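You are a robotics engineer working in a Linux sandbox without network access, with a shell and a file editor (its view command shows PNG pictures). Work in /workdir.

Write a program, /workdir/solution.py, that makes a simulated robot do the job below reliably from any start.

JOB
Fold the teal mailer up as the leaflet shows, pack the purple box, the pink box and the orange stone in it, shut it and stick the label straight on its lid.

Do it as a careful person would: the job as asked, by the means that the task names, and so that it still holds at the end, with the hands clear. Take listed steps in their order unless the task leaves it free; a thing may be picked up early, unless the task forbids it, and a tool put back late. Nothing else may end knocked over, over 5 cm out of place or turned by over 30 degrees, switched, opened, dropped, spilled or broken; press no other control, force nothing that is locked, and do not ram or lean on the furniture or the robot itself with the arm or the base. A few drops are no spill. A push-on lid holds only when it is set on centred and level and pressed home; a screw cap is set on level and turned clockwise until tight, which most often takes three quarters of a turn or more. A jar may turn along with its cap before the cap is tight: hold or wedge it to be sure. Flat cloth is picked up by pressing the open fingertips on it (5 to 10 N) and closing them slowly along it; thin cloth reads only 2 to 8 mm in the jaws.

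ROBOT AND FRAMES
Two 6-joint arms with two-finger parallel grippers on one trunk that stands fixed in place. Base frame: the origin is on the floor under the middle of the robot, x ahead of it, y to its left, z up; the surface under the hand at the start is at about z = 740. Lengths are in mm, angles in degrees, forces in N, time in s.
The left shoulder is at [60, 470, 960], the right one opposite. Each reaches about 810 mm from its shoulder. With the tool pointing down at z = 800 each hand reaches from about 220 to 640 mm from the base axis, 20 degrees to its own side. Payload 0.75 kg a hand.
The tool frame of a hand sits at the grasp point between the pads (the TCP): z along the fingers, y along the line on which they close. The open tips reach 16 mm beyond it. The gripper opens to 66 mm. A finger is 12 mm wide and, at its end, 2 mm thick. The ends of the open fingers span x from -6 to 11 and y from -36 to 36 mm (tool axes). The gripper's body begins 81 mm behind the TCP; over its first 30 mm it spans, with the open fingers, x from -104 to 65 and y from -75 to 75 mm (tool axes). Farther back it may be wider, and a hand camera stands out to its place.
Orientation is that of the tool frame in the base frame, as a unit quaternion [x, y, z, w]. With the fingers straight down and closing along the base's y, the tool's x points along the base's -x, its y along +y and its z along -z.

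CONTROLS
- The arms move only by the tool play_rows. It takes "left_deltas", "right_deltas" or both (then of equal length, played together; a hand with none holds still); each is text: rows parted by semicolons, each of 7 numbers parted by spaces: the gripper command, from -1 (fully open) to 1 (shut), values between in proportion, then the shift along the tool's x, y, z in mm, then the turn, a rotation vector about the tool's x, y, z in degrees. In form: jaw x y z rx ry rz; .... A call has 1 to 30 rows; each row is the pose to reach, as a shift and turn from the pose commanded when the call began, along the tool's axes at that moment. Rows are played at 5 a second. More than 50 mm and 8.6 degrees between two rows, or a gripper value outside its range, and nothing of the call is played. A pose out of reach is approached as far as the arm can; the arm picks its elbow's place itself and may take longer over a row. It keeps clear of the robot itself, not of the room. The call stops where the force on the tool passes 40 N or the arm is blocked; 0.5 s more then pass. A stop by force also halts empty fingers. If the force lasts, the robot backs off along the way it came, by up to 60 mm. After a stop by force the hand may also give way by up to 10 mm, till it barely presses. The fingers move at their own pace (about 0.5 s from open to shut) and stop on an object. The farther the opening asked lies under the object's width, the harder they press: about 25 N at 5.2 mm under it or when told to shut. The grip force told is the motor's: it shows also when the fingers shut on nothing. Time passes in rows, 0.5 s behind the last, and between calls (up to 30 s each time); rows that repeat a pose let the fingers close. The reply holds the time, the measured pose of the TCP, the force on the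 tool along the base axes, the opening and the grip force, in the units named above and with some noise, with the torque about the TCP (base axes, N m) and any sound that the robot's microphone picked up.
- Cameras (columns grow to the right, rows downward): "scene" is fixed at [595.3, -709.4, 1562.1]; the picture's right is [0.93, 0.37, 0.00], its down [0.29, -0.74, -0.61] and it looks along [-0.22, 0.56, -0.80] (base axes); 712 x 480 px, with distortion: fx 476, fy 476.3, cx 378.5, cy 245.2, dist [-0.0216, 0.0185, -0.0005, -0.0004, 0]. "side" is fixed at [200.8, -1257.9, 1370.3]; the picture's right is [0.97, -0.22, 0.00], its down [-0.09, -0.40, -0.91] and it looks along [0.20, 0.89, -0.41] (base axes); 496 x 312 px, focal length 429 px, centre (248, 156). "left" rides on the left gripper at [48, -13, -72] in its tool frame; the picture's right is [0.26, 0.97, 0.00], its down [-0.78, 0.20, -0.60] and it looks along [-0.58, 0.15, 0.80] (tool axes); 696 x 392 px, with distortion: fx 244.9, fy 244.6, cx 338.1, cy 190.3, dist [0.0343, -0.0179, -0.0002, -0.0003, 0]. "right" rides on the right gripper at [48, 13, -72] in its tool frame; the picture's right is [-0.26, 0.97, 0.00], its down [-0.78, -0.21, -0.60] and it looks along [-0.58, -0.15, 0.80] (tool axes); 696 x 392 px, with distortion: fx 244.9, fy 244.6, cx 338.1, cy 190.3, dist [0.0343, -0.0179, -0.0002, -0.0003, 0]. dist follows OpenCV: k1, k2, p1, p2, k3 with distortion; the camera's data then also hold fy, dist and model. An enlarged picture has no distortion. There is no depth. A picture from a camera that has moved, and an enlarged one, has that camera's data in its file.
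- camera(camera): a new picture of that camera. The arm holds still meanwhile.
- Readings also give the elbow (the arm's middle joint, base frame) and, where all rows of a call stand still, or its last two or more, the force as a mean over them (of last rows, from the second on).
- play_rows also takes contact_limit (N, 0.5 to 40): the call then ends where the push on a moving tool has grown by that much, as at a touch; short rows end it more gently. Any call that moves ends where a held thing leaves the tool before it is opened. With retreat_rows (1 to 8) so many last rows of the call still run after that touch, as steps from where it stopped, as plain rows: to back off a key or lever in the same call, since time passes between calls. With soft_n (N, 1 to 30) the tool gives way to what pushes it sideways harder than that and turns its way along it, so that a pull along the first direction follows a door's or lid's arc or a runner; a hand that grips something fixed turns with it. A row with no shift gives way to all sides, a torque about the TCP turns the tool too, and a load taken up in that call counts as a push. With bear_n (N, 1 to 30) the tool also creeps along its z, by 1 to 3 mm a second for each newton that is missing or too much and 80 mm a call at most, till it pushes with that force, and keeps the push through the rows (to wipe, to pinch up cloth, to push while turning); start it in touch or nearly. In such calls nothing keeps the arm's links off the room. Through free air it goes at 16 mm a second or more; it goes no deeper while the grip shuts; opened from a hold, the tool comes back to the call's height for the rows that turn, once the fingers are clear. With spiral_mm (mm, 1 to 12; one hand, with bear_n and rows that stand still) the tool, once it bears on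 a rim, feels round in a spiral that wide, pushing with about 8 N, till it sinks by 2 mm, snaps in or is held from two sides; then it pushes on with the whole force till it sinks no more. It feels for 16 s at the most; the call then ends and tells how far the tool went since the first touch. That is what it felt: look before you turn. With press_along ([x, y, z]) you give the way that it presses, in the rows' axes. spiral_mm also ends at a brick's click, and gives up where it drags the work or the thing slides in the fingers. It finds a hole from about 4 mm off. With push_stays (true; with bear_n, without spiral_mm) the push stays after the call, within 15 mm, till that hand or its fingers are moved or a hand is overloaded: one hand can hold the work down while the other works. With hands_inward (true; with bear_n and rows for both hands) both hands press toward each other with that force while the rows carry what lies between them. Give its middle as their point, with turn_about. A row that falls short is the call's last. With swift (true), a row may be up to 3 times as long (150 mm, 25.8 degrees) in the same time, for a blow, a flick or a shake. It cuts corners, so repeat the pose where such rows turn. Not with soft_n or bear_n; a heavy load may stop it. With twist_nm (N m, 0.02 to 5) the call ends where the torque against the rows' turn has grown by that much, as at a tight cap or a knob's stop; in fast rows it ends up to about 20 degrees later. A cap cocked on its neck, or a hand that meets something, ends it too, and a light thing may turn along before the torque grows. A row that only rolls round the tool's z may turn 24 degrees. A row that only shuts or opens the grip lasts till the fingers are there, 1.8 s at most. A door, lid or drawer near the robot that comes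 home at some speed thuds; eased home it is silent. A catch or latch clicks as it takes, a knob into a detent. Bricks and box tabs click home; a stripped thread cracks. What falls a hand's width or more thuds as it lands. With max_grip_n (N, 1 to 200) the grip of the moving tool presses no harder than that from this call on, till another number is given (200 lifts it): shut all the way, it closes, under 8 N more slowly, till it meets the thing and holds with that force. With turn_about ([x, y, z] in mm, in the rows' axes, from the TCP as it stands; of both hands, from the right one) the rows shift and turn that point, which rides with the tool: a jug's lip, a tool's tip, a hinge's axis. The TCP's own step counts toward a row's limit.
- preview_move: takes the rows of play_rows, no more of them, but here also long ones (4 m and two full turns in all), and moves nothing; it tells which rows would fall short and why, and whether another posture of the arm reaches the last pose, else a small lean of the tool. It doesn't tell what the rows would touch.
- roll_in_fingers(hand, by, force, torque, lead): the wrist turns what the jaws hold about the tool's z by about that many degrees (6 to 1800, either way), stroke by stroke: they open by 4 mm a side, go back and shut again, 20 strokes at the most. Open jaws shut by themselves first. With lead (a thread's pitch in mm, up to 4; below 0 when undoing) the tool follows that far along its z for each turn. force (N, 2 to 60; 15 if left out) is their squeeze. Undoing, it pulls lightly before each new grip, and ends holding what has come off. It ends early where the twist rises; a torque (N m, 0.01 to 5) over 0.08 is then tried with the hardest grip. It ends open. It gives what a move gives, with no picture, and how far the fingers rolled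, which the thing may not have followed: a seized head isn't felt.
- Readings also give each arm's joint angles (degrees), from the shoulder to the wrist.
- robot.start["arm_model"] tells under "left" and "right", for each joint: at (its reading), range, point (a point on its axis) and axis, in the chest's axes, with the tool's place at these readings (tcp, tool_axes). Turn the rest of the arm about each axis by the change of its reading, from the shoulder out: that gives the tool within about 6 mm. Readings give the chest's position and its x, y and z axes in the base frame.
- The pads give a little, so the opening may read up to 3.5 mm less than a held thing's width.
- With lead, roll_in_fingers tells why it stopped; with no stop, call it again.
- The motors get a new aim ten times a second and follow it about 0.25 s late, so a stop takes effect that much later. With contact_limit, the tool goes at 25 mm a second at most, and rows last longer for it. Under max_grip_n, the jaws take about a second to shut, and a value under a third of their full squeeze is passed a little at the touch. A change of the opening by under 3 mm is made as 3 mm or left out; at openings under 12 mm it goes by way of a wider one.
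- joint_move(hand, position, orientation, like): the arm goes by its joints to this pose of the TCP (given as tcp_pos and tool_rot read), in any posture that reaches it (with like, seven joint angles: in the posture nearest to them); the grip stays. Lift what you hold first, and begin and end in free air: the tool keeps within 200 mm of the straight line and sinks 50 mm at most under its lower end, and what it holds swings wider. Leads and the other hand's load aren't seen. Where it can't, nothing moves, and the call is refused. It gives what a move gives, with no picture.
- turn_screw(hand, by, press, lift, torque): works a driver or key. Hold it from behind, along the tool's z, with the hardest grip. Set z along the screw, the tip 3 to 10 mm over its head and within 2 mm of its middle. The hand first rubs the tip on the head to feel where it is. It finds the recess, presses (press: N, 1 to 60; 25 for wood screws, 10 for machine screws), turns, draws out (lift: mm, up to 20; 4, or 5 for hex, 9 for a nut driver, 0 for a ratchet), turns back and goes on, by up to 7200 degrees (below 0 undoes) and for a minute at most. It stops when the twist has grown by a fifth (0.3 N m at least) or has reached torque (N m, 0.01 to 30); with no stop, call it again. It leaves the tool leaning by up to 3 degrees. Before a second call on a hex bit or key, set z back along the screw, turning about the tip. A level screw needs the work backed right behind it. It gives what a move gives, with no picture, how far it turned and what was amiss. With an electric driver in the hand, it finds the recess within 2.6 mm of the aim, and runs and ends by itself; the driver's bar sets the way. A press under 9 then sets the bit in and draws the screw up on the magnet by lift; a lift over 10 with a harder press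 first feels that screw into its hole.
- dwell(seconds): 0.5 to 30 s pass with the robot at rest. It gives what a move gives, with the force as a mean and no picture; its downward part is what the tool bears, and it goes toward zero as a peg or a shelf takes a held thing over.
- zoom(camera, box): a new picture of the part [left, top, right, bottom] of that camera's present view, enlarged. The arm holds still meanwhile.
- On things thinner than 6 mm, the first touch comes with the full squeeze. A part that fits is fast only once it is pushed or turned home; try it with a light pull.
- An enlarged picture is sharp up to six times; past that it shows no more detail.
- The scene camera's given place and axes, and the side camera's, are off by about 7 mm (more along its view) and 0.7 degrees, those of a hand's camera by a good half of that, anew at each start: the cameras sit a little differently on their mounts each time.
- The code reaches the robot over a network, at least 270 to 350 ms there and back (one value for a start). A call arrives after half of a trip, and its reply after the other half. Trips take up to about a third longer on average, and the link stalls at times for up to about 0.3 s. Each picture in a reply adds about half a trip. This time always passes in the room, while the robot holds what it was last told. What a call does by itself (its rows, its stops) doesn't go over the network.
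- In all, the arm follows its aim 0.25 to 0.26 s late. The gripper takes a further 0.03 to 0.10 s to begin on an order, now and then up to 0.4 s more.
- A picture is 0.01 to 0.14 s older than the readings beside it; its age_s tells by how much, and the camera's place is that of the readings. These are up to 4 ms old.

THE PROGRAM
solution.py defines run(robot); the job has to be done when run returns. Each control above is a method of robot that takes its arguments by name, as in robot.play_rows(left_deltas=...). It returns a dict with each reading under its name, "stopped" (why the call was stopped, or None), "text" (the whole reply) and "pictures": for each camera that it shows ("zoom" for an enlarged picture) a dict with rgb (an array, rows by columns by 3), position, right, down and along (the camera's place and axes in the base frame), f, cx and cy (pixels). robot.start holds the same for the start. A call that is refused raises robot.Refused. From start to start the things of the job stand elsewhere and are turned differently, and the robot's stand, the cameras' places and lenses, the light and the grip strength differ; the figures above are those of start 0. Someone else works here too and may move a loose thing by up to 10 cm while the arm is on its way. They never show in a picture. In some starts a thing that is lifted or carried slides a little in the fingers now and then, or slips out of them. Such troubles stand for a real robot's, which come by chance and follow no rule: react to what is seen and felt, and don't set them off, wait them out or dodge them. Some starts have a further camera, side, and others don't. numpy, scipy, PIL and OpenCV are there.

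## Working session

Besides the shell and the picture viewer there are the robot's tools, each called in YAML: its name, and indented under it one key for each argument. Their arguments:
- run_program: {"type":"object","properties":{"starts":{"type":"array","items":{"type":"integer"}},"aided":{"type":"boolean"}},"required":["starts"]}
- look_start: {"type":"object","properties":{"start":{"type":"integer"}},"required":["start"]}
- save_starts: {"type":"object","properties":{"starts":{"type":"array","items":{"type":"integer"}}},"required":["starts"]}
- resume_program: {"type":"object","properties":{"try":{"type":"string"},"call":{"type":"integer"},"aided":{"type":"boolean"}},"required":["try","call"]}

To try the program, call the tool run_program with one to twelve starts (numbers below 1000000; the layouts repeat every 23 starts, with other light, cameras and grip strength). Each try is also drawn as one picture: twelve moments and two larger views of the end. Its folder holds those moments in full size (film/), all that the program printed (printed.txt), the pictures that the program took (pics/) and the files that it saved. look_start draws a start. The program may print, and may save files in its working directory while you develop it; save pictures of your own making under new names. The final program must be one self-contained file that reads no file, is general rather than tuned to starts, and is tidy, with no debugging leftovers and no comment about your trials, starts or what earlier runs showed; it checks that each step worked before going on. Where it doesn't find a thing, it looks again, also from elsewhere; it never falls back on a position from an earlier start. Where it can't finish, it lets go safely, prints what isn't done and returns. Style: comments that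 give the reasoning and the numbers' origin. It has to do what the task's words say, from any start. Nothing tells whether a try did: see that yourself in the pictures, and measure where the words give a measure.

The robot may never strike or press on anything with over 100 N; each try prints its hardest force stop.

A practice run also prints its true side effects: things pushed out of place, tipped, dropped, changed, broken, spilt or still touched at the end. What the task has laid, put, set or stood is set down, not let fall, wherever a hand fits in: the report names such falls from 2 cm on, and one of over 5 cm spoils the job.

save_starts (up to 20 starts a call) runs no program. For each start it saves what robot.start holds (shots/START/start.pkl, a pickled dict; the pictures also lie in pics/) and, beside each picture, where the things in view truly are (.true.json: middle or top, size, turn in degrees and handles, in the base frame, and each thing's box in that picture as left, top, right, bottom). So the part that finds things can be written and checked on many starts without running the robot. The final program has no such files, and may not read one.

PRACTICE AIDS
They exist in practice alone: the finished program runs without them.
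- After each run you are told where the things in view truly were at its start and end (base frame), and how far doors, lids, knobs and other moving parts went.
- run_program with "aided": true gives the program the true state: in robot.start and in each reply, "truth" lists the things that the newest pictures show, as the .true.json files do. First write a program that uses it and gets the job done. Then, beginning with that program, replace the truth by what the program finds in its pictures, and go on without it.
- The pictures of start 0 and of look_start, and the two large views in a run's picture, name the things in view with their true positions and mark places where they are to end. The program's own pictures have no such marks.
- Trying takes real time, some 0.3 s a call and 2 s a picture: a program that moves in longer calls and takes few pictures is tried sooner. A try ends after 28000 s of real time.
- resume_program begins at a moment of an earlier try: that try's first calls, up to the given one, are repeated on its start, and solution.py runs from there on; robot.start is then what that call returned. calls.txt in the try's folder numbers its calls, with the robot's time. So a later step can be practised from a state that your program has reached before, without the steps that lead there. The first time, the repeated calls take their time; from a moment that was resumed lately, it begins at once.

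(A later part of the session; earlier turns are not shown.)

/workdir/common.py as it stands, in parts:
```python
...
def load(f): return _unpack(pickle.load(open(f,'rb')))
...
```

run_program:
  starts: [74,79,80,81,82,83]
  aided: true

```text
start 74: the program ran to its end; ended at 1695 s after 614 calls; force stops 0; side effects: none; picture: runs/145_start74/film.png
truly, at the start (base frame, mm): teal mailer middle [394.0, -1.0, 741.0], turned 12.0 degrees; purple box middle [337.0, 313.0, 748.0], turned 18.0 degrees; teal mailer inside top [393.0, 3.0, 743.0], turned 12.0 degrees; pink box middle [319.0, -443.0, 748.0], turned 2.0 degrees; orange stone middle [356.0, -308.0, 749.0], turned -178.0 degrees; label middle [438.0, -372.0, 815.0], turned -74.0 degrees; label feeder middle [473.0, -362.0, 777.0], turned -74.0 degrees; teal mailer back wall middle [376.0, 79.0, 741.0], turned to -0.0 degrees (shut 90.0, open 0.0); teal mailer left back ear middle [266.0, 53.0, 741.0], turned to 0.0 degrees (shut 90.0, open 0.0); teal mailer lid middle [359.0, 157.0, 741.0], turned to -0.0 degrees (shut 90.0, open 0.0); teal mailer left outer wall middle [274.0, -27.0, 741.0], turned to -0.0 degrees (shut 90.0, open 0.0); teal mailer left lid wing middle [258.0, 135.0, 741.0], turned to 0.0 degrees (shut 90.0, open 0.0); teal mailer left wall top middle [242.0, -34.0, 741.0], turned to -0.0 degrees (shut 90.0, open 0.0); teal mailer right back ear middle [486.0, 102.0, 741.0], turned to 0.0 degrees (shut 90.0, open 0.0); teal mailer front wall middle [411.0, -80.0, 741.0], turned to -0.0 degrees (shut 90.0, open 0.0); teal mailer right lid wing middle [459.0, 179.0, 741.0], turned to 0.0 degrees (shut 90.0, open 0.0)
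truly, at the end (base frame, mm): teal mailer middle [382.0, 8.0, 741.0], turned -89.0 degrees; purple box middle [390.0, 6.0, 751.0], turned 91.0 degrees; teal mailer inside top [386.0, 8.0, 743.0], turned -89.0 degrees; pink box middle [389.0, -30.0, 767.0], turned -179.0 degrees; orange stone middle [388.0, 34.0, 768.0], turned -91.0 degrees; label middle [381.0, -13.0, 799.0], turned -89.0 degrees; label feeder middle [474.0, -362.0, 777.0], turned -72.0 degrees; teal mailer left wall top middle [380.0, 98.0, 799.0], turned to 91.0 degrees (shut 90.0, open 0.0); teal mailer right wall top middle [384.0, -83.0, 800.0], turned to 88.4 degrees (shut 90.0, open 0.0); teal mailer left front ear middle [351.0, 97.0, 769.0], turned to 89.4 degrees (shut 90.0, open 0.0); teal mailer left outer wall middle [380.0, 101.0, 771.0], turned to 89.5 degrees (shut 90.0, open 0.0); teal mailer left inner wall middle [380.0, 94.0, 771.0], turned to 88.3 degrees (shut 90.0, open 0.0); teal mailer left lid wing middle [382.0, 90.0, 776.0], turned to 88.9 degrees (shut 90.0, open 0.0); teal mailer right front ear middle [354.0, -83.0, 769.0], turned to 89.4 degrees (shut 90.0, open 0.0); teal mailer right outer wall middle [384.0, -86.0, 771.0], turned to 89.5 degrees (shut 90.0, open 0.0); teal mailer left back ear middle [409.0, 98.0, 769.0], turned to 89.5 degrees (shut 90.0, open 0.0)
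truly, parts that move: teal mailer back wall turns from 90 (shut) to 0 (open) degrees: -0 at the start, -0 to 92.6 on the way, 91.1 at the end; teal mailer left back ear turns from 90 (shut) to 0 (open) degrees: 0 at the start, 0 to 168.1 on the way, 89.5 at the end; teal mailer lid turns from 90 (shut) to 0 (open) degrees: -0 at the start, -1.3 to 91.5 on the way, 91.5 at the end; teal mailer left outer wall turns from 90 (shut) to 0 (open) degrees: -0 at the start, -0 to 90.4 on the way, 89.5 at the end; teal mailer left lid wing turns from 90 (shut) to 0 (open) degrees: 0 at the start, 0 to 170.5 on the way, 88.9 at the end; teal mailer left wall top turns from 90 (shut) to 0 (open) degrees: -0 at the start, -0.5 to 98.7 on the way, 91 at the end; teal mailer right back ear turns from 90 (shut) to 0 (open) degrees: 0 at the start, 0 to 172 on the way, 89.5 at the end; teal mailer front wall turns from 90 (shut) to 0 (open) degrees: -0 at the start, -0 to 129.5 on the way, 89.3 at the end

start 79: the program ran to its end; ended at 1554 s after 570 calls; force stops 0; side effects: none; picture: runs/145_start79/film.png
truly, at the start (base frame, mm): teal mailer middle [344.0, -70.0, 741.0], turned -93.0 degrees; purple box middle [391.0, 240.0, 748.0], turned 153.0 degrees; teal mailer inside top [348.0, -70.0, 743.0], turned -93.0 degrees; pink box middle [262.0, -416.0, 748.0], turned 25.0 degrees; orange stone middle [324.0, -319.0, 749.0], turned -69.0 degrees; label middle [447.0, -293.0, 815.0], turned -100.0 degrees; label feeder middle [483.0, -300.0, 777.0], turned -100.0 degrees; teal mailer left front ear middle [270.0, 47.0, 741.0], turned to -0.0 degrees (shut 90.0, open 0.0); teal mailer right inner wall middle [333.0, -256.0, 741.0], turned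 to 0.0 degrees (shut 90.0, open 0.0); teal mailer front wall middle [263.0, -65.0, 741.0], turned to -0.0 degrees (shut 90.0, open 0.0); mailer leaflet middle [667.0, -377.0, 873.0], turned -90.0 degrees; teal mailer left outer wall middle [351.0, 52.0, 741.0], turned to -0.0 degrees (shut 90.0, open 0.0); teal mailer left wall top middle [353.0, 85.0, 741.0], turned to 0.0 degrees (shut 90.0, open 0.0); teal mailer right wall top middle [335.0, -225.0, 741.0], turned to 0.0 degrees (shut 90.0, open 0.0); teal mailer left inner wall middle [355.0, 116.0, 741.0], turned to 0.0 degrees (shut 90.0, open 0.0); teal mailer left back ear middle [430.0, 38.0, 741.0], turned to 0.0 degrees (shut 90.0, open 0.0)
truly, at the end (base frame, mm): teal mailer middle [388.0, 4.0, 741.0], turned -91.0 degrees; purple box middle [396.0, 0.0, 751.0], turned 89.0 degrees; teal mailer inside top [392.0, 4.0, 743.0], turned -91.0 degrees; pink box middle [393.0, -32.0, 767.0], turned 179.0 degrees; orange stone middle [395.0, 33.0, 768.0], turned -91.0 degrees; label middle [386.0, -13.0, 799.0], turned -93.0 degrees; label feeder middle [484.0, -300.0, 777.0], turned -100.0 degrees; teal mailer left wall top middle [389.0, 95.0, 799.0], turned to 92.2 degrees (shut 90.0, open 0.0); teal mailer right wall top middle [387.0, -86.0, 800.0], turned to 88.8 degrees (shut 90.0, open 0.0); teal mailer left front ear middle [359.0, 95.0, 769.0], turned to 89.4 degrees (shut 90.0, open 0.0); teal mailer left outer wall middle [389.0, 98.0, 771.0], turned to 89.5 degrees (shut 90.0, open 0.0); teal mailer right front ear middle [357.0, -85.0, 769.0], turned to 89.4 degrees (shut 90.0, open 0.0); teal mailer right outer wall middle [387.0, -89.0, 771.0], turned to 89.5 degrees (shut 90.0, open 0.0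); teal mailer left inner wall middle [389.0, 91.0, 771.0], turned to 87.1 degrees (shut 90.0, open 0.0); teal mailer left lid wing middle [390.0, 87.0, 776.0], turned to 88.9 degrees (shut 90.0, open 0.0); mailer leaflet middle [667.0, -377.0, 873.0], turned -90.0 degrees
truly, parts that move: teal mailer left front ear turns from 90 (shut) to 0 (open) degrees: -0 at the start, -1.3 to 171.8 on the way, 89.4 at the end; teal mailer right inner wall turns from 90 (shut) to 0 (open) degrees: 0 at the start, 0 to 110.6 on the way, 90.5 at the end; teal mailer front wall turns from 90 (shut) to 0 (open) degrees: -0 at the start, -0 to 135.2 on the way, 89.3 at the end; teal mailer left outer wall turns from 90 (shut) to 0 (open) degrees: -0 at the start, -0 to 90.4 on the way, 89.5 at the end; teal mailer left wall top turns from 90 (shut) to 0 (open) degrees: 0 at the start, -0.2 to 99 on the way, 92.2 at the end; teal mailer right wall top turns from 90 (shut) to 0 (open) degrees: 0 at the start, 0 to 97.4 on the way, 88.8 at the end; teal mailer left inner wall turns from 90 (shut) to 0 (open) degrees: 0 at the start, -0.1 to 107.1 on the way, 87.1 at the end; teal mailer left back ear turns from 90 (shut) to 0 (open) degrees: 0 at the start, 0 to 167.7 on the way, 89.5 at the end

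start 80: the program ran to its end; ended at 1705 s after 587 calls; force stops 0; side effects: none; picture: runs/145_start80/film.png
truly, at the start (base frame, mm): teal mailer middle [446.0, 135.0, 741.0], turned 117.0 degrees; purple box middle [401.0, 390.0, 748.0], turned 118.0 degrees; teal mailer inside top [442.0, 134.0, 743.0], turned 117.0 degrees; pink box middle [369.0, -229.0, 748.0], turned 36.0 degrees; orange stone middle [436.0, -375.0, 749.0], turned -9.0 degrees; label middle [542.0, -172.0, 815.0], turned -80.0 degrees; teal mailer back wall middle [373.0, 99.0, 741.0], turned to -0.0 degrees (shut 90.0, open 0.0); teal mailer lid middle [301.0, 63.0, 741.0], turned to -0.0 degrees (shut 90.0, open 0.0); teal mailer right lid wing middle [255.0, 156.0, 741.0], turned to 0.0 degrees (shut 90.0, open 0.0); teal mailer right back ear middle [324.0, 201.0, 741.0], turned to 0.0 degrees (shut 90.0, open 0.0); teal mailer tuck flap middle [233.0, 29.0, 741.0], turned to -0.0 degrees (shut 90.0, open 0.0); teal mailer left lid wing middle [347.0, -29.0, 741.0], turned to 0.0 degrees (shut 90.0, open 0.0); teal mailer left back ear middle [425.0, -1.0, 741.0], turned to 0.0 degrees (shut 90.0, open 0.0); teal mailer right outer wall middle [391.0, 245.0, 741.0], turned to -0.0 degrees (shut 90.0, open 0.0); teal mailer right wall top middle [377.0, 274.0, 741.0], turned to 0.0 degrees (shut 90.0, open 0.0); teal mailer left outer wall middle [501.0, 26.0, 741.0], turned to -0.0 degrees (shut 90.0, open 0.0)
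truly, at the end (base frame, mm): teal mailer middle [381.0, 30.0, 741.0], turned -89.0 degrees; purple box middle [388.0, 29.0, 751.0], turned 91.0 degrees; teal mailer inside top [385.0, 30.0, 743.0], turned -89.0 degrees; pink box middle [387.0, -6.0, 767.0], turned -179.0 degrees; orange stone middle [387.0, 61.0, 768.0], turned -91.0 degrees; label middle [379.0, 9.0, 799.0], turned -89.0 degrees; teal mailer left wall top middle [379.0, 121.0, 800.0], turned to 90.0 degrees (shut 90.0, open 0.0); teal mailer left front ear middle [349.0, 120.0, 769.0], turned to 89.4 degrees (shut 90.0, open 0.0); teal mailer left outer wall middle [379.0, 124.0, 771.0], turned to 89.5 degrees (shut 90.0, open 0.0); teal mailer left inner wall middle [379.0, 117.0, 771.0], turned to 89.2 degrees (shut 90.0, open 0.0); teal mailer left lid wing middle [380.0, 112.0, 776.0], turned to 91.3 degrees (shut 90.0, open 0.0); teal mailer left back ear middle [408.0, 121.0, 769.0], turned to 89.5 degrees (shut 90.0, open 0.0); teal mailer right wall top middle [383.0, -60.0, 800.0], turned to 87.7 degrees (shut 90.0, open 0.0); teal mailer right front ear middle [353.0, -60.0, 769.0], turned to 89.4 degrees (shut 90.0, open 0.0); teal mailer right outer wall middle [383.0, -63.0, 771.0], turned to 89.5 degrees (shut 90.0, open 0.0); teal mailer right inner wall middle [383.0, -56.0, 771.0], turned to 91.6 degrees (shut 90.0, open 0.0)
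truly, parts that move: teal mailer back wall turns from 90 (shut) to 0 (open) degrees: -0 at the start, -0 to 92.6 on the way, 91.1 at the end; teal mailer lid turns from 90 (shut) to 0 (open) degrees: -0 at the start, -1.9 to 91.5 on the way, 91.5 at the end; teal mailer right lid wing turns from 90 (shut) to 0 (open) degrees: 0 at the start, 0 to 172 on the way, 90.6 at the end; teal mailer right back ear turns from 90 (shut) to 0 (open) degrees: 0 at the start, 0 to 172 on the way, 89.5 at the end; teal mailer tuck flap turns from 90 (shut) to 0 (open) degrees: -0 at the start, -0 to 117.4 on the way, 88 at the end; teal mailer left lid wing turns from 90 (shut) to 0 (open) degrees: 0 at the start, 0 to 172 on the way, 91.3 at the end; teal mailer left back ear turns from 90 (shut) to 0 (open) degrees: 0 at the start, 0 to 167.4 on the way, 89.5 at the end; teal mailer right outer wall turns from 90 (shut) to 0 (open) degrees: -0 at the start, -0 to 90.4 on the way, 89.5 at the end
While folding the front: the front has not stayed up.

start 81: the program ran to its end; ended at 1538 s after 567 calls; force stops 0; side effects: none; picture: runs/145_start81/film.png
truly, at the start (base frame, mm): teal mailer middle [325.0, -34.0, 741.0], turned -79.0 degrees; purple box middle [369.0, 262.0, 748.0], turned 164.0 degrees; teal mailer inside top [329.0, -33.0, 743.0], turned -79.0 degrees; pink box middle [334.0, -389.0, 748.0], turned -89.0 degrees; orange stone middle [340.0, -503.0, 749.0], turned -156.0 degrees; label middle [474.0, -346.0, 815.0], turned -102.0 degrees; teal mailer front wall middle [245.0, -49.0, 741.0], turned to -0.0 degrees (shut 90.0, open 0.0); teal mailer left front ear middle [225.0, 62.0, 741.0], turned to -0.0 degrees (shut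 90.0, open 0.0); teal mailer left outer wall middle [302.0, 87.0, 741.0], turned to -0.0 degrees (shut 90.0, open 0.0); teal mailer right front ear middle [267.0, -159.0, 741.0], turned to -0.0 degrees (shut 90.0, open 0.0); teal mailer back wall middle [405.0, -18.0, 741.0], turned to -0.0 degrees (shut 90.0, open 0.0); teal mailer right outer wall middle [348.0, -154.0, 741.0], turned to -0.0 degrees (shut 90.0, open 0.0); teal mailer left wall top middle [296.0, 119.0, 741.0], turned to 0.0 degrees (shut 90.0, open 0.0); teal mailer left back ear middle [383.0, 92.0, 741.0], turned to 0.0 degrees (shut 90.0, open 0.0); teal mailer right wall top middle [354.0, -186.0, 741.0], turned to 0.0 degrees (shut 90.0, open 0.0); teal mailer right back ear middle [425.0, -129.0, 741.0], turned to 0.0 degrees (shut 90.0, open 0.0)
truly, at the end (base frame, mm): teal mailer middle [384.0, 69.0, 741.0], turned -86.0 degrees; purple box middle [391.0, 65.0, 751.0], turned 95.0 degrees; teal mailer inside top [388.0, 69.0, 743.0], turned -86.0 degrees; pink box middle [396.0, 33.0, 767.0], turned -177.0 degrees; orange stone middle [391.0, 100.0, 768.0], turned -86.0 degrees; label middle [384.0, 47.0, 799.0], turned -85.0 degrees; label feeder middle [510.0, -354.0, 777.0], turned -102.0 degrees; teal mailer left wall top middle [378.0, 159.0, 800.0], turned to 89.5 degrees (shut 90.0, open 0.0); teal mailer left front ear middle [348.0, 156.0, 769.0], turned to 89.4 degrees (shut 90.0, open 0.0); teal mailer left outer wall middle [377.0, 162.0, 771.0], turned to 89.5 degrees (shut 90.0, open 0.0); teal mailer left lid wing middle [379.0, 151.0, 776.0], turned to 89.4 degrees (shut 90.0, open 0.0); teal mailer left inner wall middle [378.0, 155.0, 771.0], turned to 89.8 degrees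 (shut 90.0, open 0.0); teal mailer left back ear middle [407.0, 161.0, 769.0], turned to 89.5 degrees (shut 90.0, open 0.0); teal mailer lid middle [385.0, 69.0, 797.0], turned to 91.5 degrees (shut 90.0, open 0.0); teal mailer front wall middle [331.0, 65.0, 770.0], turned to 89.3 degrees (shut 90.0, open 0.0); teal mailer tuck flap middle [334.0, 65.0, 769.0], turned to 88.0 degrees (shut 90.0, open 0.0)
truly, parts that move: teal mailer front wall turns from 90 (shut) to 0 (open) degrees: -0 at the start, -0 to 131 on the way, 89.3 at the end; teal mailer left front ear turns from 90 (shut) to 0 (open) degrees: -0 at the start, -0 to 172 on the way, 89.4 at the end; teal mailer left outer wall turns from 90 (shut) to 0 (open) degrees: -0 at the start, -0 to 90.4 on the way, 89.5 at the end; teal mailer right front ear turns from 90 (shut) to 0 (open) degrees: -0 at the start, -0 to 167.3 on the way, 89.4 at the end; teal mailer back wall turns from 90 (shut) to 0 (open) degrees: -0 at the start, -0.2 to 91.2 on the way, 91.1 at the end; teal mailer right outer wall turns from 90 (shut) to 0 (open) degrees: -0 at the start, -0 to 90.4 on the way, 89.5 at the end; teal mailer left wall top turns from 90 (shut) to 0 (open) degrees: 0 at the start, -0.3 to 98.9 on the way, 89.5 at the end; teal mailer left back ear turns from 90 (shut) to 0 (open) degrees: 0 at the start, 0 to 165.7 on the way, 89.5 at the end
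While folding the front: the purple box is not in the jaws.

start 82: the program ran to its end; ended at 1608 s after 584 calls; force stops 0; side effects: none; picture: runs/145_start82/film.png
truly, at the start (base frame, mm): teal mailer middle [348.0, 20.0, 741.0], turned -62.0 degrees; purple box middle [393.0, 367.0, 748.0], turned 179.0 degrees; teal mailer inside top [352.0, 21.0, 743.0], turned -62.0 degrees; pink box middle [472.0, -389.0, 748.0], turned 47.0 degrees; orange stone middle [338.0, -230.0, 749.0], turned -71.0 degrees; label middle [494.0, -238.0, 815.0], turned -88.0 degrees; teal mailer right front ear middle [331.0, -118.0, 741.0], turned to -0.0 degrees (shut 90.0, open 0.0); teal mailer front wall middle [277.0, -19.0, 741.0], turned to -0.0 degrees (shut 90.0, open 0.0); teal mailer left front ear middle [224.0, 81.0, 741.0], turned to -0.0 degrees (shut 90.0, open 0.0); teal mailer left outer wall middle [291.0, 128.0, 741.0], turned to -0.0 degrees (shut 90.0, open 0.0); teal mailer right wall top middle [421.0, -117.0, 741.0], turned to 0.0 degrees (shut 90.0, open 0.0); teal mailer right outer wall middle [406.0, -89.0, 741.0], turned to -0.0 degrees (shut 90.0, open 0.0); teal mailer right inner wall middle [436.0, -145.0, 741.0], turned to 0.0 degrees (shut 90.0, open 0.0); teal mailer left wall top middle [275.0, 156.0, 741.0], turned to 0.0 degrees (shut 90.0, open 0.0); teal mailer back wall middle [420.0, 58.0, 741.0], turned to -0.0 degrees (shut 90.0, open 0.0); teal mailer left back ear middle [366.0, 157.0, 741.0], turned to 0.0 degrees (shut 90.0, open 0.0)
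truly, at the end (base frame, mm): teal mailer middle [379.0, 2.0, 741.0], turned -90.0 degrees; purple box middle [387.0, 0.0, 751.0], turned 90.0 degrees; teal mailer inside top [383.0, 2.0, 743.0], turned -90.0 degrees; pink box middle [386.0, -34.0, 767.0], turned 0.0 degrees; orange stone middle [385.0, 32.0, 768.0], turned 90.0 degrees; label middle [380.0, -20.0, 799.0], turned -90.0 degrees; label feeder middle [531.0, -237.0, 777.0], turned -88.0 degrees; teal mailer left wall top middle [379.0, 92.0, 800.0], turned to 90.2 degrees (shut 90.0, open 0.0); teal mailer right wall top middle [379.0, -88.0, 800.0], turned to 89.2 degrees (shut 90.0, open 0.0); teal mailer left front ear middle [349.0, 92.0, 769.0], turned to 89.4 degrees (shut 90.0, open 0.0); teal mailer right front ear middle [349.0, -88.0, 769.0], turned to 89.4 degrees (shut 90.0, open 0.0); teal mailer left outer wall middle [379.0, 96.0, 771.0], turned to 89.5 degrees (shut 90.0, open 0.0); teal mailer right outer wall middle [379.0, -91.0, 771.0], turned to 89.5 degrees (shut 90.0, open 0.0); teal mailer left inner wall middle [379.0, 89.0, 771.0], turned to 89.0 degrees (shut 90.0, open 0.0); teal mailer left lid wing middle [380.0, 85.0, 776.0], turned to 88.9 degrees (shut 90.0, open 0.0); teal mailer right inner wall middle [379.0, -84.0, 771.0], turned to 90.1 degrees (shut 90.0, open 0.0)
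truly, parts that move: teal mailer right front ear turns from 90 (shut) to 0 (open) degrees: -0 at the start, -0 to 172 on the way, 89.4 at the end; teal mailer front wall turns from 90 (shut) to 0 (open) degrees: -0 at the start, -0 to 128.4 on the way, 89.3 at the end; teal mailer left front ear turns from 90 (shut) to 0 (open) degrees: -0 at the start, -0 to 172 on the way, 89.4 at the end; teal mailer left outer wall turns from 90 (shut) to 0 (open) degrees: -0 at the start, -0 to 90.4 on the way, 89.5 at the end; teal mailer right wall top turns from 90 (shut) to 0 (open) degrees: 0 at the start, 0 to 98.4 on the way, 89.2 at the end; teal mailer right outer wall turns from 90 (shut) to 0 (open) degrees: -0 at the start, -0 to 90.4 on the way, 89.5 at the end; teal mailer right inner wall turns from 90 (shut) to 0 (open) degrees: 0 at the start, 0 to 107.6 on the way, 90.1 at the end; teal mailer left wall top turns from 90 (shut) to 0 (open) degrees: 0 at the start, 0 to 98.9 on the way, 90.2 at the end

start 83: the program ran to its end; ended at 1641 s after 595 calls; force stops 0; side effects: none; picture: runs/145_start83/film.png
truly, at the start (base frame, mm): teal mailer middle [290.0, 113.0, 741.0], turned -97.0 degrees; purple box middle [358.0, 374.0, 748.0], turned 8.0 degrees; teal mailer inside top [294.0, 112.0, 743.0], turned -97.0 degrees; pink box middle [250.0, -313.0, 748.0], turned 132.0 degrees; orange stone middle [405.0, -95.0, 749.0], turned 164.0 degrees; label middle [346.0, -230.0, 815.0], turned -98.0 degrees; label feeder middle [382.0, -235.0, 777.0], turned -98.0 degrees; teal mailer back wall middle [371.0, 103.0, 741.0], turned to -0.0 degrees (shut 90.0, open 0.0); teal mailer left back ear middle [383.0, 216.0, 741.0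], turned to 0.0 degrees (shut 90.0, open 0.0); mailer leaflet middle [617.0, -227.0, 873.0], turned -90.0 degrees; teal mailer front wall middle [209.0, 122.0, 741.0], turned to -0.0 degrees (shut 90.0, open 0.0); teal mailer left outer wall middle [304.0, 234.0, 741.0], turned to -0.0 degrees (shut 90.0, open 0.0); teal mailer lid middle [451.0, 94.0, 741.0], turned to -0.0 degrees (shut 90.0, open 0.0); teal mailer right back ear middle [357.0, -9.0, 741.0], turned to 0.0 degrees (shut 90.0, open 0.0); teal mailer right outer wall middle [276.0, -9.0, 741.0], turned to -0.0 degrees (shut 90.0, open 0.0); teal mailer right inner wall middle [269.0, -73.0, 741.0], turned to 0.0 degrees (shut 90.0, open 0.0)
truly, at the end (base frame, mm): teal mailer middle [392.0, 9.0, 741.0], turned -88.0 degrees; purple box middle [402.0, 5.0, 751.0], turned -88.0 degrees; teal mailer inside top [396.0, 9.0, 743.0], turned -88.0 degrees; pink box middle [397.0, -28.0, 767.0], turned 2.0 degrees; orange stone middle [397.0, 37.0, 768.0], turned -87.0 degrees; label middle [392.0, -12.0, 799.0], turned -87.0 degrees; label feeder middle [382.0, -235.0, 777.0], turned -98.0 degrees; teal mailer left wall top middle [388.0, 99.0, 800.0], turned to 84.4 degrees (shut 90.0, open 0.0); teal mailer right wall top middle [396.0, -81.0, 800.0], turned to 89.9 degrees (shut 90.0, open 0.0); mailer leaflet middle [625.0, -228.0, 873.0], turned -92.0 degrees; teal mailer left front ear middle [358.0, 98.0, 769.0], turned to 89.4 degrees (shut 90.0, open 0.0); teal mailer left outer wall middle [388.0, 102.0, 771.0], turned to 89.5 degrees (shut 90.0, open 0.0); teal mailer right front ear middle [366.0, -82.0, 769.0], turned to 89.4 degrees (shut 90.0, open 0.0); teal mailer left inner wall middle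 [388.0, 95.0, 772.0], turned to 94.8 degrees (shut 90.0, open 0.0); teal mailer left lid wing middle [389.0, 91.0, 776.0], turned to 90.2 degrees (shut 90.0, open 0.0); teal mailer right outer wall middle [396.0, -84.0, 771.0], turned to 89.5 degrees (shut 90.0, open 0.0)
truly, parts that move: teal mailer back wall turns from 90 (shut) to 0 (open) degrees: -0 at the start, -5.8 to 92.6 on the way, 91.1 at the end; teal mailer left back ear turns from 90 (shut) to 0 (open) degrees: 0 at the start, 0 to 169.2 on the way, 89.5 at the end; teal mailer front wall turns from 90 (shut) to 0 (open) degrees: -0 at the start, -0.7 to 139.3 on the way, 89.3 at the end; teal mailer left outer wall turns from 90 (shut) to 0 (open) degrees: -0 at the start, -0 to 90.4 on the way, 89.5 at the end; teal mailer lid turns from 90 (shut) to 0 (open) degrees: -0 at the start, -2 to 91.5 on the way, 91.5 at the end; teal mailer right back ear turns from 90 (shut) to 0 (open) degrees: 0 at the start, -1.8 to 164.6 on the way, 89.5 at the end; teal mailer right outer wall turns from 90 (shut) to 0 (open) degrees: -0 at the start, -2 to 90.4 on the way, 89.5 at the end; teal mailer right inner wall turns from 90 (shut) to 0 (open) degrees: 0 at the start, 0 to 110.4 on the way, 89.4 at the end
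While folding the front: the front has not stayed up.
```

```bash
cd /workdir; W=170 ./S
```

```text
== 145_start74 L5
[20 @541]    557 stuck [20.8 -2.1 62.6] 2.0 0.68 (388,5,-88) tray[-3. -6.  1.]-0.6 (([20., -6., 80.]), (1.4))
[20 @541]    560 stuck [18.5  2.  62.6] -0.5 0.7 (387,5,-88) tray[-3. -5.  1.]-0.6 (([18., -2., 80.]), (-0.6))
[21 @568]    611 stuck [17.9 -1.5 62.6] 0.0 0.81 (386,4,-88) tray[-4. -4.  1.]-0.7 (([17., -6., 59.]), (-0.7))
[21 @568]END 22 @611
== 145_start79 L10
[20 @499]    513 stuck [20.   8.5 62.6] 0.0 0.68 (382,3,-91) tray[0. 5. 1.]-0.2 (([20., 11., 77.]), (-1.2))
[20 @499]    517 stuck [18.5  1.5 62.6] -1.0 0.72 (382,2,-91) tray[-1.  5.  1.]0.1 (([18.,  8., 79.]), (-0.9))
[21 @524]    567 stuck [21.1 -1.  62.6] -2.0 0.84 (384,6,-91) tray[2. 4. 1.]-0.3 (([19.,  2., 59.]), (-2.3))
[21 @524]END 22 @567
== 145_start80 L11
[4 @101]  TROUBLE 124 the front has not stayed up ['crease']
[20 @515]    530 stuck [20.5  1.5 62.6] -0.5 0.71 (383,30,271) tray[-3. -3.  1.]-0.0 (([20., -2., 78.]), (-0.0))
[20 @515]    534 stuck [19.5  2.  62.6] 0.0 0.67 (383,29,271) tray[-4. -4.  1.]-0.1 (([18., -2., 80.]), (0.9))
[21 @541]    584 stuck [18.9 -0.5 62.6] -0.5 0.83 (382,27,271) tray[-3. -1.  1.]0.0 (([18., -3., 59.]), (0.0))
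[21 @541]END 22 @584
== 145_start81 L12
[4 @100]  TROUBLE 110 the purple box is not in the jaws ['crease', 'staged', 'carry', 'clear', 'put_aside', 'shift_to_best', 'shift']
[20 @495]    510 stuck [15.9  6.6 62.6] 0.0 0.67 (387,68,-87) tray[-3. -5.  1.]0.9 (([16.,  0., 78.]), (1.9))
[20 @495]    514 stuck [17.9  2.5 62.6] 1.0 0.69 (387,68,-87) tray[-3. -5.  1.]0.8 (([16., -1., 80.]), (1.8))
[21 @521]    564 stuck [18.2 -1.  62.6] 0.5 0.78 (388,66,-87) tray[-3. -4.  1.]0.6 (([19., -5., 59.]), (1.6))
[21 @521]END 22 @564
== 145_start82 L13
[20 @507]    524 stuck [18.   8.5 62.6] 0.0 0.78 (381,1,-90) tray[-0. -3.  1.]-0.3 (([20.,  3., 76.]), (-0.3))
[20 @507]    527 stuck [17.5  1.5 62.6] -0.5 0.77 (379,0,-90) tray[-1. -1.  1.]0.0 (([18.,  1., 78.]), (0.0))
[20 @507]    531 stuck [19.   2.5 62.6] 0.0 0.78 (380,1,-90) tray[-0. -2.  1.]-0.2 (([21.,  1., 77.]), (-0.2))
[21 @538]    581 stuck [24.5  1.5 62.6] 0.0 0.93 (381,2,-90) tray[-0. -2.  1.]-0.2 (([22., -2., 59.]), (-0.2))
[21 @538]END 22 @581
== 145_start83 L14
[4 @114]  TROUBLE 159 the front has not stayed up ['crease']
[20 @523]    538 stuck [23.   0.9 62.6] -0.5 0.69 (384,1,-89) tray[-8.  8.  1.]1.0 (([16., 10., 79.]), (1.0))
[20 @523]    542 stuck [20.5  2.4 62.6] 0.0 0.68 (383,1,-89) tray[-8.  9.  1.]0.8 (([14., 12., 79.]), (1.8))
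[21 @549]    592 stuck [21.4  0.4 62.6] -0.5 0.83 (383,1,-89) tray[-8.  9.  1.]0.6 (([13.,  8., 59.]), (1.6))
[21 @549]END 22 @592
```

```bash
cd /workdir; awk '/^STEP 4/{p=1} /^STEP 5/{p=0} p' runs/145_start81/log.txt | cut -c1-170 | head -14; echo; awk '/^STEP 4/{p=1} /^STEP 5/{p=0} p' runs/145_start83/log.txt | cut -c1-150;  awk '/^STEP 10/{p=1} /^STEP 11/{p=0} p' runs/145_start83/log.txt | cut -c1-150; grep -n "^STUCK" -B2 src/j_label.py; cat > /tmp/t.py <<'EOF'
import pickle,glob
last=None
for f in sorted(glob.glob('/workdir/runs/145_start83/v/*.pkl')):
    t=pickle.load(open(f,'rb'))['truth'].get('mailer leaflet')
    if t and (t['centre'],t['yaw'])!=last: last=(t['centre'],t['yaw']); print(f[-14:],t['n'],last)
EOF
python3 /tmp/t.py
```

```text
STEP 4 @100 folding the front t=0 cpu=17
    100 carry (334,-36,-81) -> (430,120,-90)
    103 rec purple box 2 (array([ 9.6, -1. ,  0. ]), np.float64(-0.5))
    103 shift purple box [379. 261.] -> [594. 310.]
    105 rec purple box 1 (array([ 9. , -1.6,  0. ]), np.float64(-0.5))
    110 plan fold the front infl
  TROUBLE 110 the purple box is not in the jaws ['crease', 'staged', 'carry', 'clear', 'put_aside', 'shift_to_best', 'shift']
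    118 loc (334,-35,-81) d0 e(5.2,-1.5,-0.1) 589:0.93 beL85/86
    118 carry (334,-35,-81) -> (405,60,-78)
    121 rec purple box 75 (array([ 9. , -2.2,  0. ]), np.float64(-1.5))
    121 shift purple box [420. 200.] -> [594. 310.]
    123 rec purple box 2 (array([ 8.4, -2.1,  0. ]), np.float64(-0.5))
    138 hold left [-93.  80.  33.] 1.8
    144 loc (407,61,-77) d2 e(6.9,-2.6,-0.4) 582:0.93 

STEP 4 @114 folding the front t=0 cpu=20
    114 carry (291,118,-99) -> (430,150,-90)
    117 rec purple box 0 (array([ 4.1, -3.6,  0. ]), np.float64(-1.5))
    117 shift purple box [362. 370.] -> [363. 461.]
    119 rec purple box 1 (array([ 3.5, -3.5,  0. ]), np.float64(-1.5))
    132 hold left [-92.  80.  33.] 2.0
    138 loc (426,151,-90) d4 e(-1.6,-8.0,-1.1) 550:0.96 
    138 plan fold the front infl 61r
    159 loc (449,153,-81) d23 e(-1.8,-7.8,-1.3) 282:0.37 607:0.97 fr47/47 beR84/85
  TROUBLE 159 the front has not stayed up ['crease']
    169 loc (450,154,-81) d1 e(-1.0,-7.4,-1.2) 607:0.97 607:0.97 
    169 plan fold the front 58r
    183 loc (448,153,-81) d2 e(-2.6,-8.8,-1.9) 764:0.94 fr72/72
STEP 10 @281 raising the walls and rolling the sides t=0 cpu=56
    281 plan bend the back wall 25l
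    301 loc (392,149,-90) d2 e(-0.6,-7.3,-1.2) 674:0.92 677:0.93 ba40/39
BENT @301
    301 carry (392,149,-90) -> (380,120,-78)
    306 hold left [ 30. -62.  40.] 2.3
    312 loc (380,122,-78) d2 e(-2.5,-7.1,-1.8) 625:0.86 
    312 plan raise the walls infl 62l
    329 loc (382,121,-77) d2 e(-2.8,-7.0,-1.2) 361:0.92 372:0.96 fr86/86 ba88/88
BRACED @329 left
  ! 336 None click, click 
    341 loc (382,119,-77) d2 e(-3.0,-9.2,-1.7) 256:0.70 feR90/89 beR90/89 oR90/90 tR90/80 iR90/99
    353 loc (380,119,-76) d2 e(-4.3,-6.7,-0.9) 320:0.81 
  ! 360 None click, click 
    365 loc (381,118,-76) d2 e(-1.9,-6.8,-1.2) 294:0.75 oL90/90 tL90/80 iL90/99
    375 loc (381,118,-76) d1 e(-1.8,-6.4,-1.2) 649:0.81 654:0.84 tL90/84 iL90/96
6-LID = 59.6               # the shut lid's face above the table
7-# The label's middle: a little to the right as in the leaflet, and 2 mm behind the lid's middle, as it creeps forward when pressed.
8:STUCK = vec(18, 3.5, LID + 3)
0022_stock.pkl 22 ([617.0, -227.0, 873.0], -90.0)
v/0169_loc.pkl 165 ([624.0, -228.0, 873.0], -92.0)
v/0391_rec.pkl 391 ([625.0, -228.0, 873.0], -92.0)
```

```bash
cd /workdir && sed -n 1,100p src/h_fold.py; sed -n 250,387p src/h_fold.py
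```

```text
# ---------------------------------------------------------------- folding the tray

# How far each crease is bent so that it springs back to where it is wanted: the ears upright, the sides
# half way up, the wings just past square. The front wall goes no farther, as its ears then meet the sides.
PEAKS = {"front": 142, "front ear": 163, "back ear": 170, "outer": 82, "wing": 172}
PROP = vec(45, 0, -89)      # the middle of the camera's housing where it faces the fingertips, from these
RAKED = 7                   # from this angle on, a fingertip gets under an edge


def peak_of(name):
    return PEAKS.get(name) or PEAKS[name[:-2]]


def rest_after(peak):
    """The angle that a crease springs back to, as measured on the ears and walls."""
    return 0.56 * (peak - 6.5)


def rest_of(name):
    """Where a panel should stand once it is creased. A side's other two creases take 10 degrees of its bend."""
    return rest_after(peak_of(name) - 10 * ("outer" in name))


def swung(mailer, name):
    """The mailer at some moments while this crease is bent."""
    return [mailer.folded({name: a}) for a in np.linspace(mailer.angles[name], peak_of(name), 8)]


def all_points(stations):
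    return np.vstack([np.vstack(hand_points(station)) for station in stations])


class Edge:
    """A free edge of the flat blank: the panel that folds, a point of its crease, the way out, and how far the edge is."""

    def __init__(self, mailer, name, along):
        _, crease, out, _ = PANELS[name]
        self.aside = abs(along) * (name == "front")
        self.length = {"front": 57.4, "outer": 121.9}.get(name.split(" ")[0], 49.5)
        self.width = 182 if name == "front" else 54
        # The angle at which a finger is set under it. A flat edge is lifted for that, so the finger can go deeper.
        self.flat = mailer.angles[name] < RAKED
        self.start = max(mailer.angles[name], np.degrees((23 if self.flat else 13) / self.length))
        self.crease, self.out = mailer.at(*(crease + along * np.abs(cross(out, UP)))), mailer.axes @ out

    def way(self, angle):
        return self.out * cosd(angle) + UP * sind(angle)

    def at(self, radius, angle, off=0.0):
        """A point off the panel's outer face."""
        return self.crease + UP * CARD / 2 + radius * self.way(angle) + (CARD / 2 + off) * self.way(angle - 90)


def edges(mailer, name):
    """Places to work on a panel's edge: the middle of an ear's straight end, both sides of the front wall's notch."""
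    return [Edge(mailer, name, along) for along in ((-65, -42, -20, 20, 42, 65) if name == "front" else (75,) if "ear" in name else (-25, 0, 25))]


def rake_stations(edge, slant, roll, tilt):
    def grip(opening, rise):
        """The outer tip on the table just beyond the edge, and the inner one this far above the card."""
        R = leaning(edge.out, np.degrees(np.arcsin((CARD + rise) / opening)), slant, roll)
        outer = edge.at(edge.length + 4.5, 0) + UP * low_corner(R)
        return outer - R[:, 1] * np.sign(R[:, 1] @ edge.out) * opening / 2, R, jaw_for(opening)

    start, tip_up = grip(66, 0.3), turned(cross(edge.out, UP) * tilt)
    closing = [grip(66 - 3.2 * k, rise) for k, rise in enumerate((-0.5, -0.9, -1.2, -1.5, -1.7, -1.9), 1)]
    tip, R, jaw = closing[3]
    return [raised(start, 45), start] + closing + [(edge.crease + tip_up @ (tip - edge.crease), tip_up @ R, jaw)]


def sweep_stations(edge, peak, R, opening):
    outward = R[:, 1] * np.sign(R[:, 1] @ edge.out)
    finger = np.degrees(np.arctan2(-R[2, 2], -R[:, 2] @ edge.out))
    lowest = TABLE + 2 + low_corner(R)

    def station(angle):
        """The edge lies on the outer finger's pad, until the panel stands steeper than the finger and its tip takes over."""
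        if angle >= finger:
            tip = edge.at(edge.length - 14, angle)
        else:
            tip = edge.at(edge.length, angle)
            tip = tip + R[:, 2] * min((tip[2] - lowest) / -R[2, 2], np.interp(angle - edge.start, [15, 45], [22 if edge.flat else 11, 14]))
        return tip - outward * opening / 2, R, jaw_for(opening)

    arc = [station(a) for a in np.linspace(edge.start, peak, int(abs(peak - edge.start) * edge.length / 500) + 2)]
    # The finger comes down 10 mm beyond where the edge would be if it lay flat.
    outside = (arc[0][0] + edge.out * (10 + opening / 2 * (outward @ -edge.out) + (edge.at(edge.length, 0) - arc[0][0]) @ edge.out),) + arc[0][1:]
    return [raised(outside, 50), outside] + arc


def sweep_ways(mailer, name):
    """A flat edge would slide off a steep finger, and the lifted blank has to fit under the other finger."""
    hands = ((38, 60, 0), (30, 66, 4)) if mailer.angles[name] < RAKED else ((30, 50, 0), (20, 66, 5))
    for edge, (lean, opening, cost), slant, roll in itertools.product(edges(mailer, name), hands, (0, -15, 15, -30, 30), (0, 180)):
        yield cost + abs(slant) / 5 + edge.aside / 6, sweep_stations(edge, peak_of(name), leaning(edge.out, lean, slant, roll), opening)


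    def rake_ways(self, mailer, name):
        edge, = edges(mailer, name)
        if self.on_table(edge.at(edge.length, 0)) > 14:
            for slant, roll, tilt in itertools.product((0, -10, 10, -20, 20, -30, 30), (0, 180), (38, 31)):
                yield abs(slant) * 0.8 + (38 - tilt), rake_stations(edge, slant, roll, tilt)

    def rake(self, side, name, stations):
        """Pinch a flat ear between a fingertip at its edge and one pressing beyond its crease, and tip it up.

        Only an ear is short enough for that: on a wall the inner tip would wedge itself in the crease."""
        arm, (edge,) = self.arms[side], edges(self.mailer, name)
        _, start, *closing, end = stations
        swing = turn_of(end[1] @ closing[3][1].T)
        self.approach(side, stations)
        self.go(side, [raised(start, 7), start, arm.pushing(start, -3 * UP)], step=5, free=False)
        # The hand levels out as the jaws close, until the inner tip drags the edge against the outer one.
        # Friction alone then lifts the edge: under 10 N it slips on the pad, over that it rides off the tip.
        for station in closing:
            self.go(side, [arm.pushing(station, -19 * UP - 2.5 * edge.out)] * 2, free=False, max_grip_n=10)
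            if arm.opening > 33 * (1 - station[2]) + 0.8 and self.reply[side + "_gripper_force"] > 7:
                break
        hinge = edge.crease + edge.out * (4.5 + min(edge.length - arm.opening, 0)) + UP * CARD
        turns = [turned(unit(swing) * a) for a in np.r_[0, 0, 2, np.linspace(7, np.linalg.norm(swing), 6)]]
        path = [(hinge + Q @ (station[0] - hinge), Q @ station[1], jaw_for(arm.opening - 9)) for Q in turns]
        self.go(side, [arm.pushing(s, -19 * UP) for s in path], turn=8, free=False)
        # The inner tip stays down until the outer one has swung clear of the edge.
        leave = [arm.pushing(s[:2] + (OPEN,), -2 * UP) for s in path[:4:-1]]
        self.go(side, leave + [raised(backed(path[5], 0, OPEN), h) for h in (6, 50)], turn=8, free=False, max_grip_n=200)
        self.mailer = self.mailer.folded({name: rest_after(np.linalg.norm(swing) - 4.5)})
        self.locate(name)
        if self.mailer.angles[name] < RAKED:
            raise Trouble(f"the edge of the {name} has not come up")

    def press_ways(self, side, mailer):
        home = unit((self.arms[side].points[1] - mailer.at(0, 0, 0)) * (1, 1, 0))
        leans = [(home, 10)] + [(about_z(heading) @ home, lean) for heading in (0, -35, 35) for lean in (25, 40)]
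        # The blank twists the more easily the farther out it is pressed, so its front corners are a last resort.
        spots = [(x, y, abs(x) / 5) for x in (-65, -35, 0, 35, 65) for y in (-20, 31)]
        spots += [(x, y, -y) for x in (-82, 82) for y in (-42, -75) if mailer.angles["front"] < RAKED]
        for (x, y, cost), (out, lean), roll in itertools.product(spots, leans, (0, 90, -90)):
            station = (mailer.at(x, y, CARD + 1), leaning(out, lean, 0, roll), SHUT)
            yield cost + abs(lean - 25) / 5, [raised(station, 70), station]

    def hoist_under(self, side, stations, holder):
        """Get a finger under an edge that lies flat, while the holder lifts the blank."""
        held = self.arms[holder].tip() + (SHUT,)
        self.go(holder, [hoisted(self.mailer, held, stations[1][0])], step=12, free=False)
        self.go(side, stations[1:2], step=15)
        self.go(side, stations[2:3], step=6, free=False)
        self.go(holder, [held], step=8, free=False)
        if self.arms[holder].tip()[0][2] > held[0][2] + 8:
            raise Trouble("the blank has slid in the fingers")

    def sweep(self, side, name, stations):
        """Push a panel over with the finger that is under its edge. A crease takes about 1 N for each 60 mm of its length."""
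        edge = edges(self.mailer, name)[0]
        angles = np.linspace(edge.start, peak_of(name), len(stations) - 2)
        arc = [self.arms[side].pushing(s, -edge.out * edge.width / 60) for s in stations[2:]]
        self.go(side, arc[:1], step=4, free=False)
        self.go(side, arc[1:], step=12, free=False)
        rest = rest_of(name)
        back = [s for s, a in zip(arc, angles) if a > rest - 600 / edge.length][::-1]
        clear = (back[-1][0] + 22 * edge.way(rest),) + back[-1][1:]
        self.go(side, back[1:] + [clear, raised(clear, 40)], step=15)

    def push_round(self, side, name, stations, start):
        """Push a panel round along an arc that begins at this angle, and go back with it to where it comes to rest."""
        arc = stations[1:]
        self.go(side, arc[:1], step=15)
        self.go(side, arc[1:], step=10, free=False)
        back = [s for s, a in zip(arc, np.linspace(start, peak_of(name), len(arc))) if a > rest_of(name) - 28][::-1]
        self.go(side, back + [backed(back[-1], 50)], step=15)

    def plan_crease(self, mailer, name, side):
        """This hand bends a crease. The other pinches an upright panel, presses on the floor, or does both in turn."""
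        def hoisting(holds):
            return [(cost, hold + [hoisted(mailer, hold[-1], edges(mailer, name)[0].crease)] * ("front ear" not in name)) for cost, hold in holds]

        ways, holder, shapes = list((ear_ways if "front ear" in name else sweep_ways)(mailer, name)), other_side(side), swung(mailer, name)
        if name != "front" and mailer.angles["front"] > 55:
            cost, _, work, pinch = self.pair(side, ways, branch(name), hoisting(front_ways(mailer)), ["front"], shapes)
            return cost, side, work, pinch and pinch[:3], None
        cost, _, work, press = self.pair(side, ways, branch(name), self.press_ways(holder, mailer), [], shapes)
        if work is None or mailer.angles[name] >= RAKED:
            return cost, side, work, None, press
        more, pinch = cheapest(self.best(holder, hoisting(holds), self.around(holder, [*touched, *GOODS], [mailer], work[:3]))
                               for touched, holds in handles(mailer))[:2]
        return cost + more, side, work, pinch and pinch[:2], press

    def crease(self, name):
        """Bend a crease so far that the panel stays up."""
        if self.mailer.angles[name] > rest_of(name) - 10:
            return
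        side, work, pinch, press = self.staged(lambda mailer: cheapest(self.plan_crease(mailer, name, side) for side in SIDES),
                                               f"fold the {name}", 65 if name == "front" else 50)
        holder = other_side(side)
        self.clear(all_points(work))
        self.approach(side, work)
        if pinch:
            self.take_hold(holder, *pinch[:2])
            self.go(holder, pinch[2:], free=False)
        if pinch and "front ear" not in name:
            self.hoist_under(side, work, holder)
        if pinch and press:
            self.let_go(holder)
        if press:
            # The table's friction has to take up the push, which grows with the length of the crease.
            edge = edges(self.mailer, name)[0]
            self.press(holder, press, edge.out * edge.width / 80 - UP * (13 + edge.width / 36))
        else:
            self.bear_down(holder, 10)
        if not pinch:
            self.go(side, work[1:2], step=15, settle=True)
        if "front ear" in name:
            self.push_round(side, name, work, self.mailer.angles[name] - 25)
        else:
            self.sweep(side, name, work)
        self.mailer = self.mailer.folded({name: rest_of(name)})
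        (self.lift_off if press else self.let_go)(holder)
        self.locate(name)
        if self.mailer.angles[name] < rest_of(name) - 10:
            raise Trouble(f"the {name} has not stayed up")

    def make_handle(self):
        """Fold up a back ear, by which the blank can then be lifted and pulled along."""
        plans = []
        for name in ("back ear L", "back ear R"):
            if self.mailer.angles[name] >= RAKED:
                return self.crease(name)
            cost, side, stations = self.either(self.rake_ways(self.mailer, name), GOODS)
            plans.append((cost + min(self.plan_crease(self.mailer.folded({name: 15}), name, s)[0] for s in SIDES), side, name, stations))
        cost, side, name, stations = cheapest(plans)
        if np.isinf(cost):
            raise Trouble("the hands cannot get at either back ear")
        self.clear(all_points(stations))
        self.rake(side, name, stations)
        self.crease(name)
```

```bash
cd /workdir && for f in runs/1{2,3,4}[0-9]_start*/log.txt; do awk -v f=$(basename $(dirname $f)) '/^STEP 4/{p=1} /^STEP 5/{p=0} p&&/plan fold the front/{a=$NF} p&&/loc/&&a{print f, a, $3,$4, $(NF-1), $NF; a=""}' $f; done | grep -E "fr[0-9]" | awk '{printf "%s %s %s %s ", substr($1,10), $2, $3, $4; for(i=5;i<=NF;i++) if ($i ~ /^fr/) printf "%s",$i; printf " | "}' | cut -c1-3000
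```

```text
49 52r (388,31,-75) d9 fr66/66 | 49 31r (389,31,-75) d1 fr73/73 | 50 39l (413,60,-103) d5 fr70/69 | 53 67r (421,143,-81) d17 fr65/61 | 53 38r (419,142,-81) d2 fr73/72 | 56 36l (430,61,-110) d11 fr62/61 | 47 28r (367,35,-53) d2 fr71/71 | 48 50r (418,153,-88) d5 fr71/70 | 52 42r (397,91,-75) d2 fr70/70 | 54 55r (384,150,-78) d2 fr71/70 | 55 66r (415,146,-84) d11 fr63/63 | 55 48r (412,147,-84) d4 fr72/72 | 57 37l (430,139,124) d16 fr66/66 | 57 29l (430,140,124) d1 fr71/72 | 59 44r (416,93,-77) d9 fr66/65 | 60 49r (451,147,-85) d10 fr67/66 | 61 66r (374,68,-63) d9 fr67/66 | 62 62r (439,178,-99) d9 fr64/63 | 62 51r (438,177,-98) d1 fr72/72 | 63 44r (419,218,-77) d16 fr81/60 | 64 47l (434,28,-90) d4 fr70/69 | 65 55r (437,150,-101) d7 fr68/67 | 66 50r (426,183,-90) d1 fr70/69 | 71 36r (432,154,-89) d5 fr70/69 | 72 61l (416,91,-103) d11 fr66/66 | 73 52l (416,61,-104) d10 fr66/66 | 75 62r (438,174,-97) d8 fr64/64 | 75 49r (436,174,-97) d1 fr72/72 | 76 36r (435,149,-88) d6 fr69/69 | 77 38r (434,179,-89) d3 fr69/69 | 78 36r (438,145,-89) d4 fr70/70 | 74 43r (441,25,-89) d13 fr67/66 | 79 41r (432,62,-89) d2 fr71/69 | 80 49l (434,141,124) d19 fr62/58 | 80 32l (434,139,124) d2 fr69/71 | 81 41r (418,64,-77) d11 fr67/66 | 82 60r (436,178,-98) d7 fr66/66 | 83 61r (449,153,-81) d23 fr47/47 | 83 58r (448,153,-81) d2 fr72/72 | 
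```

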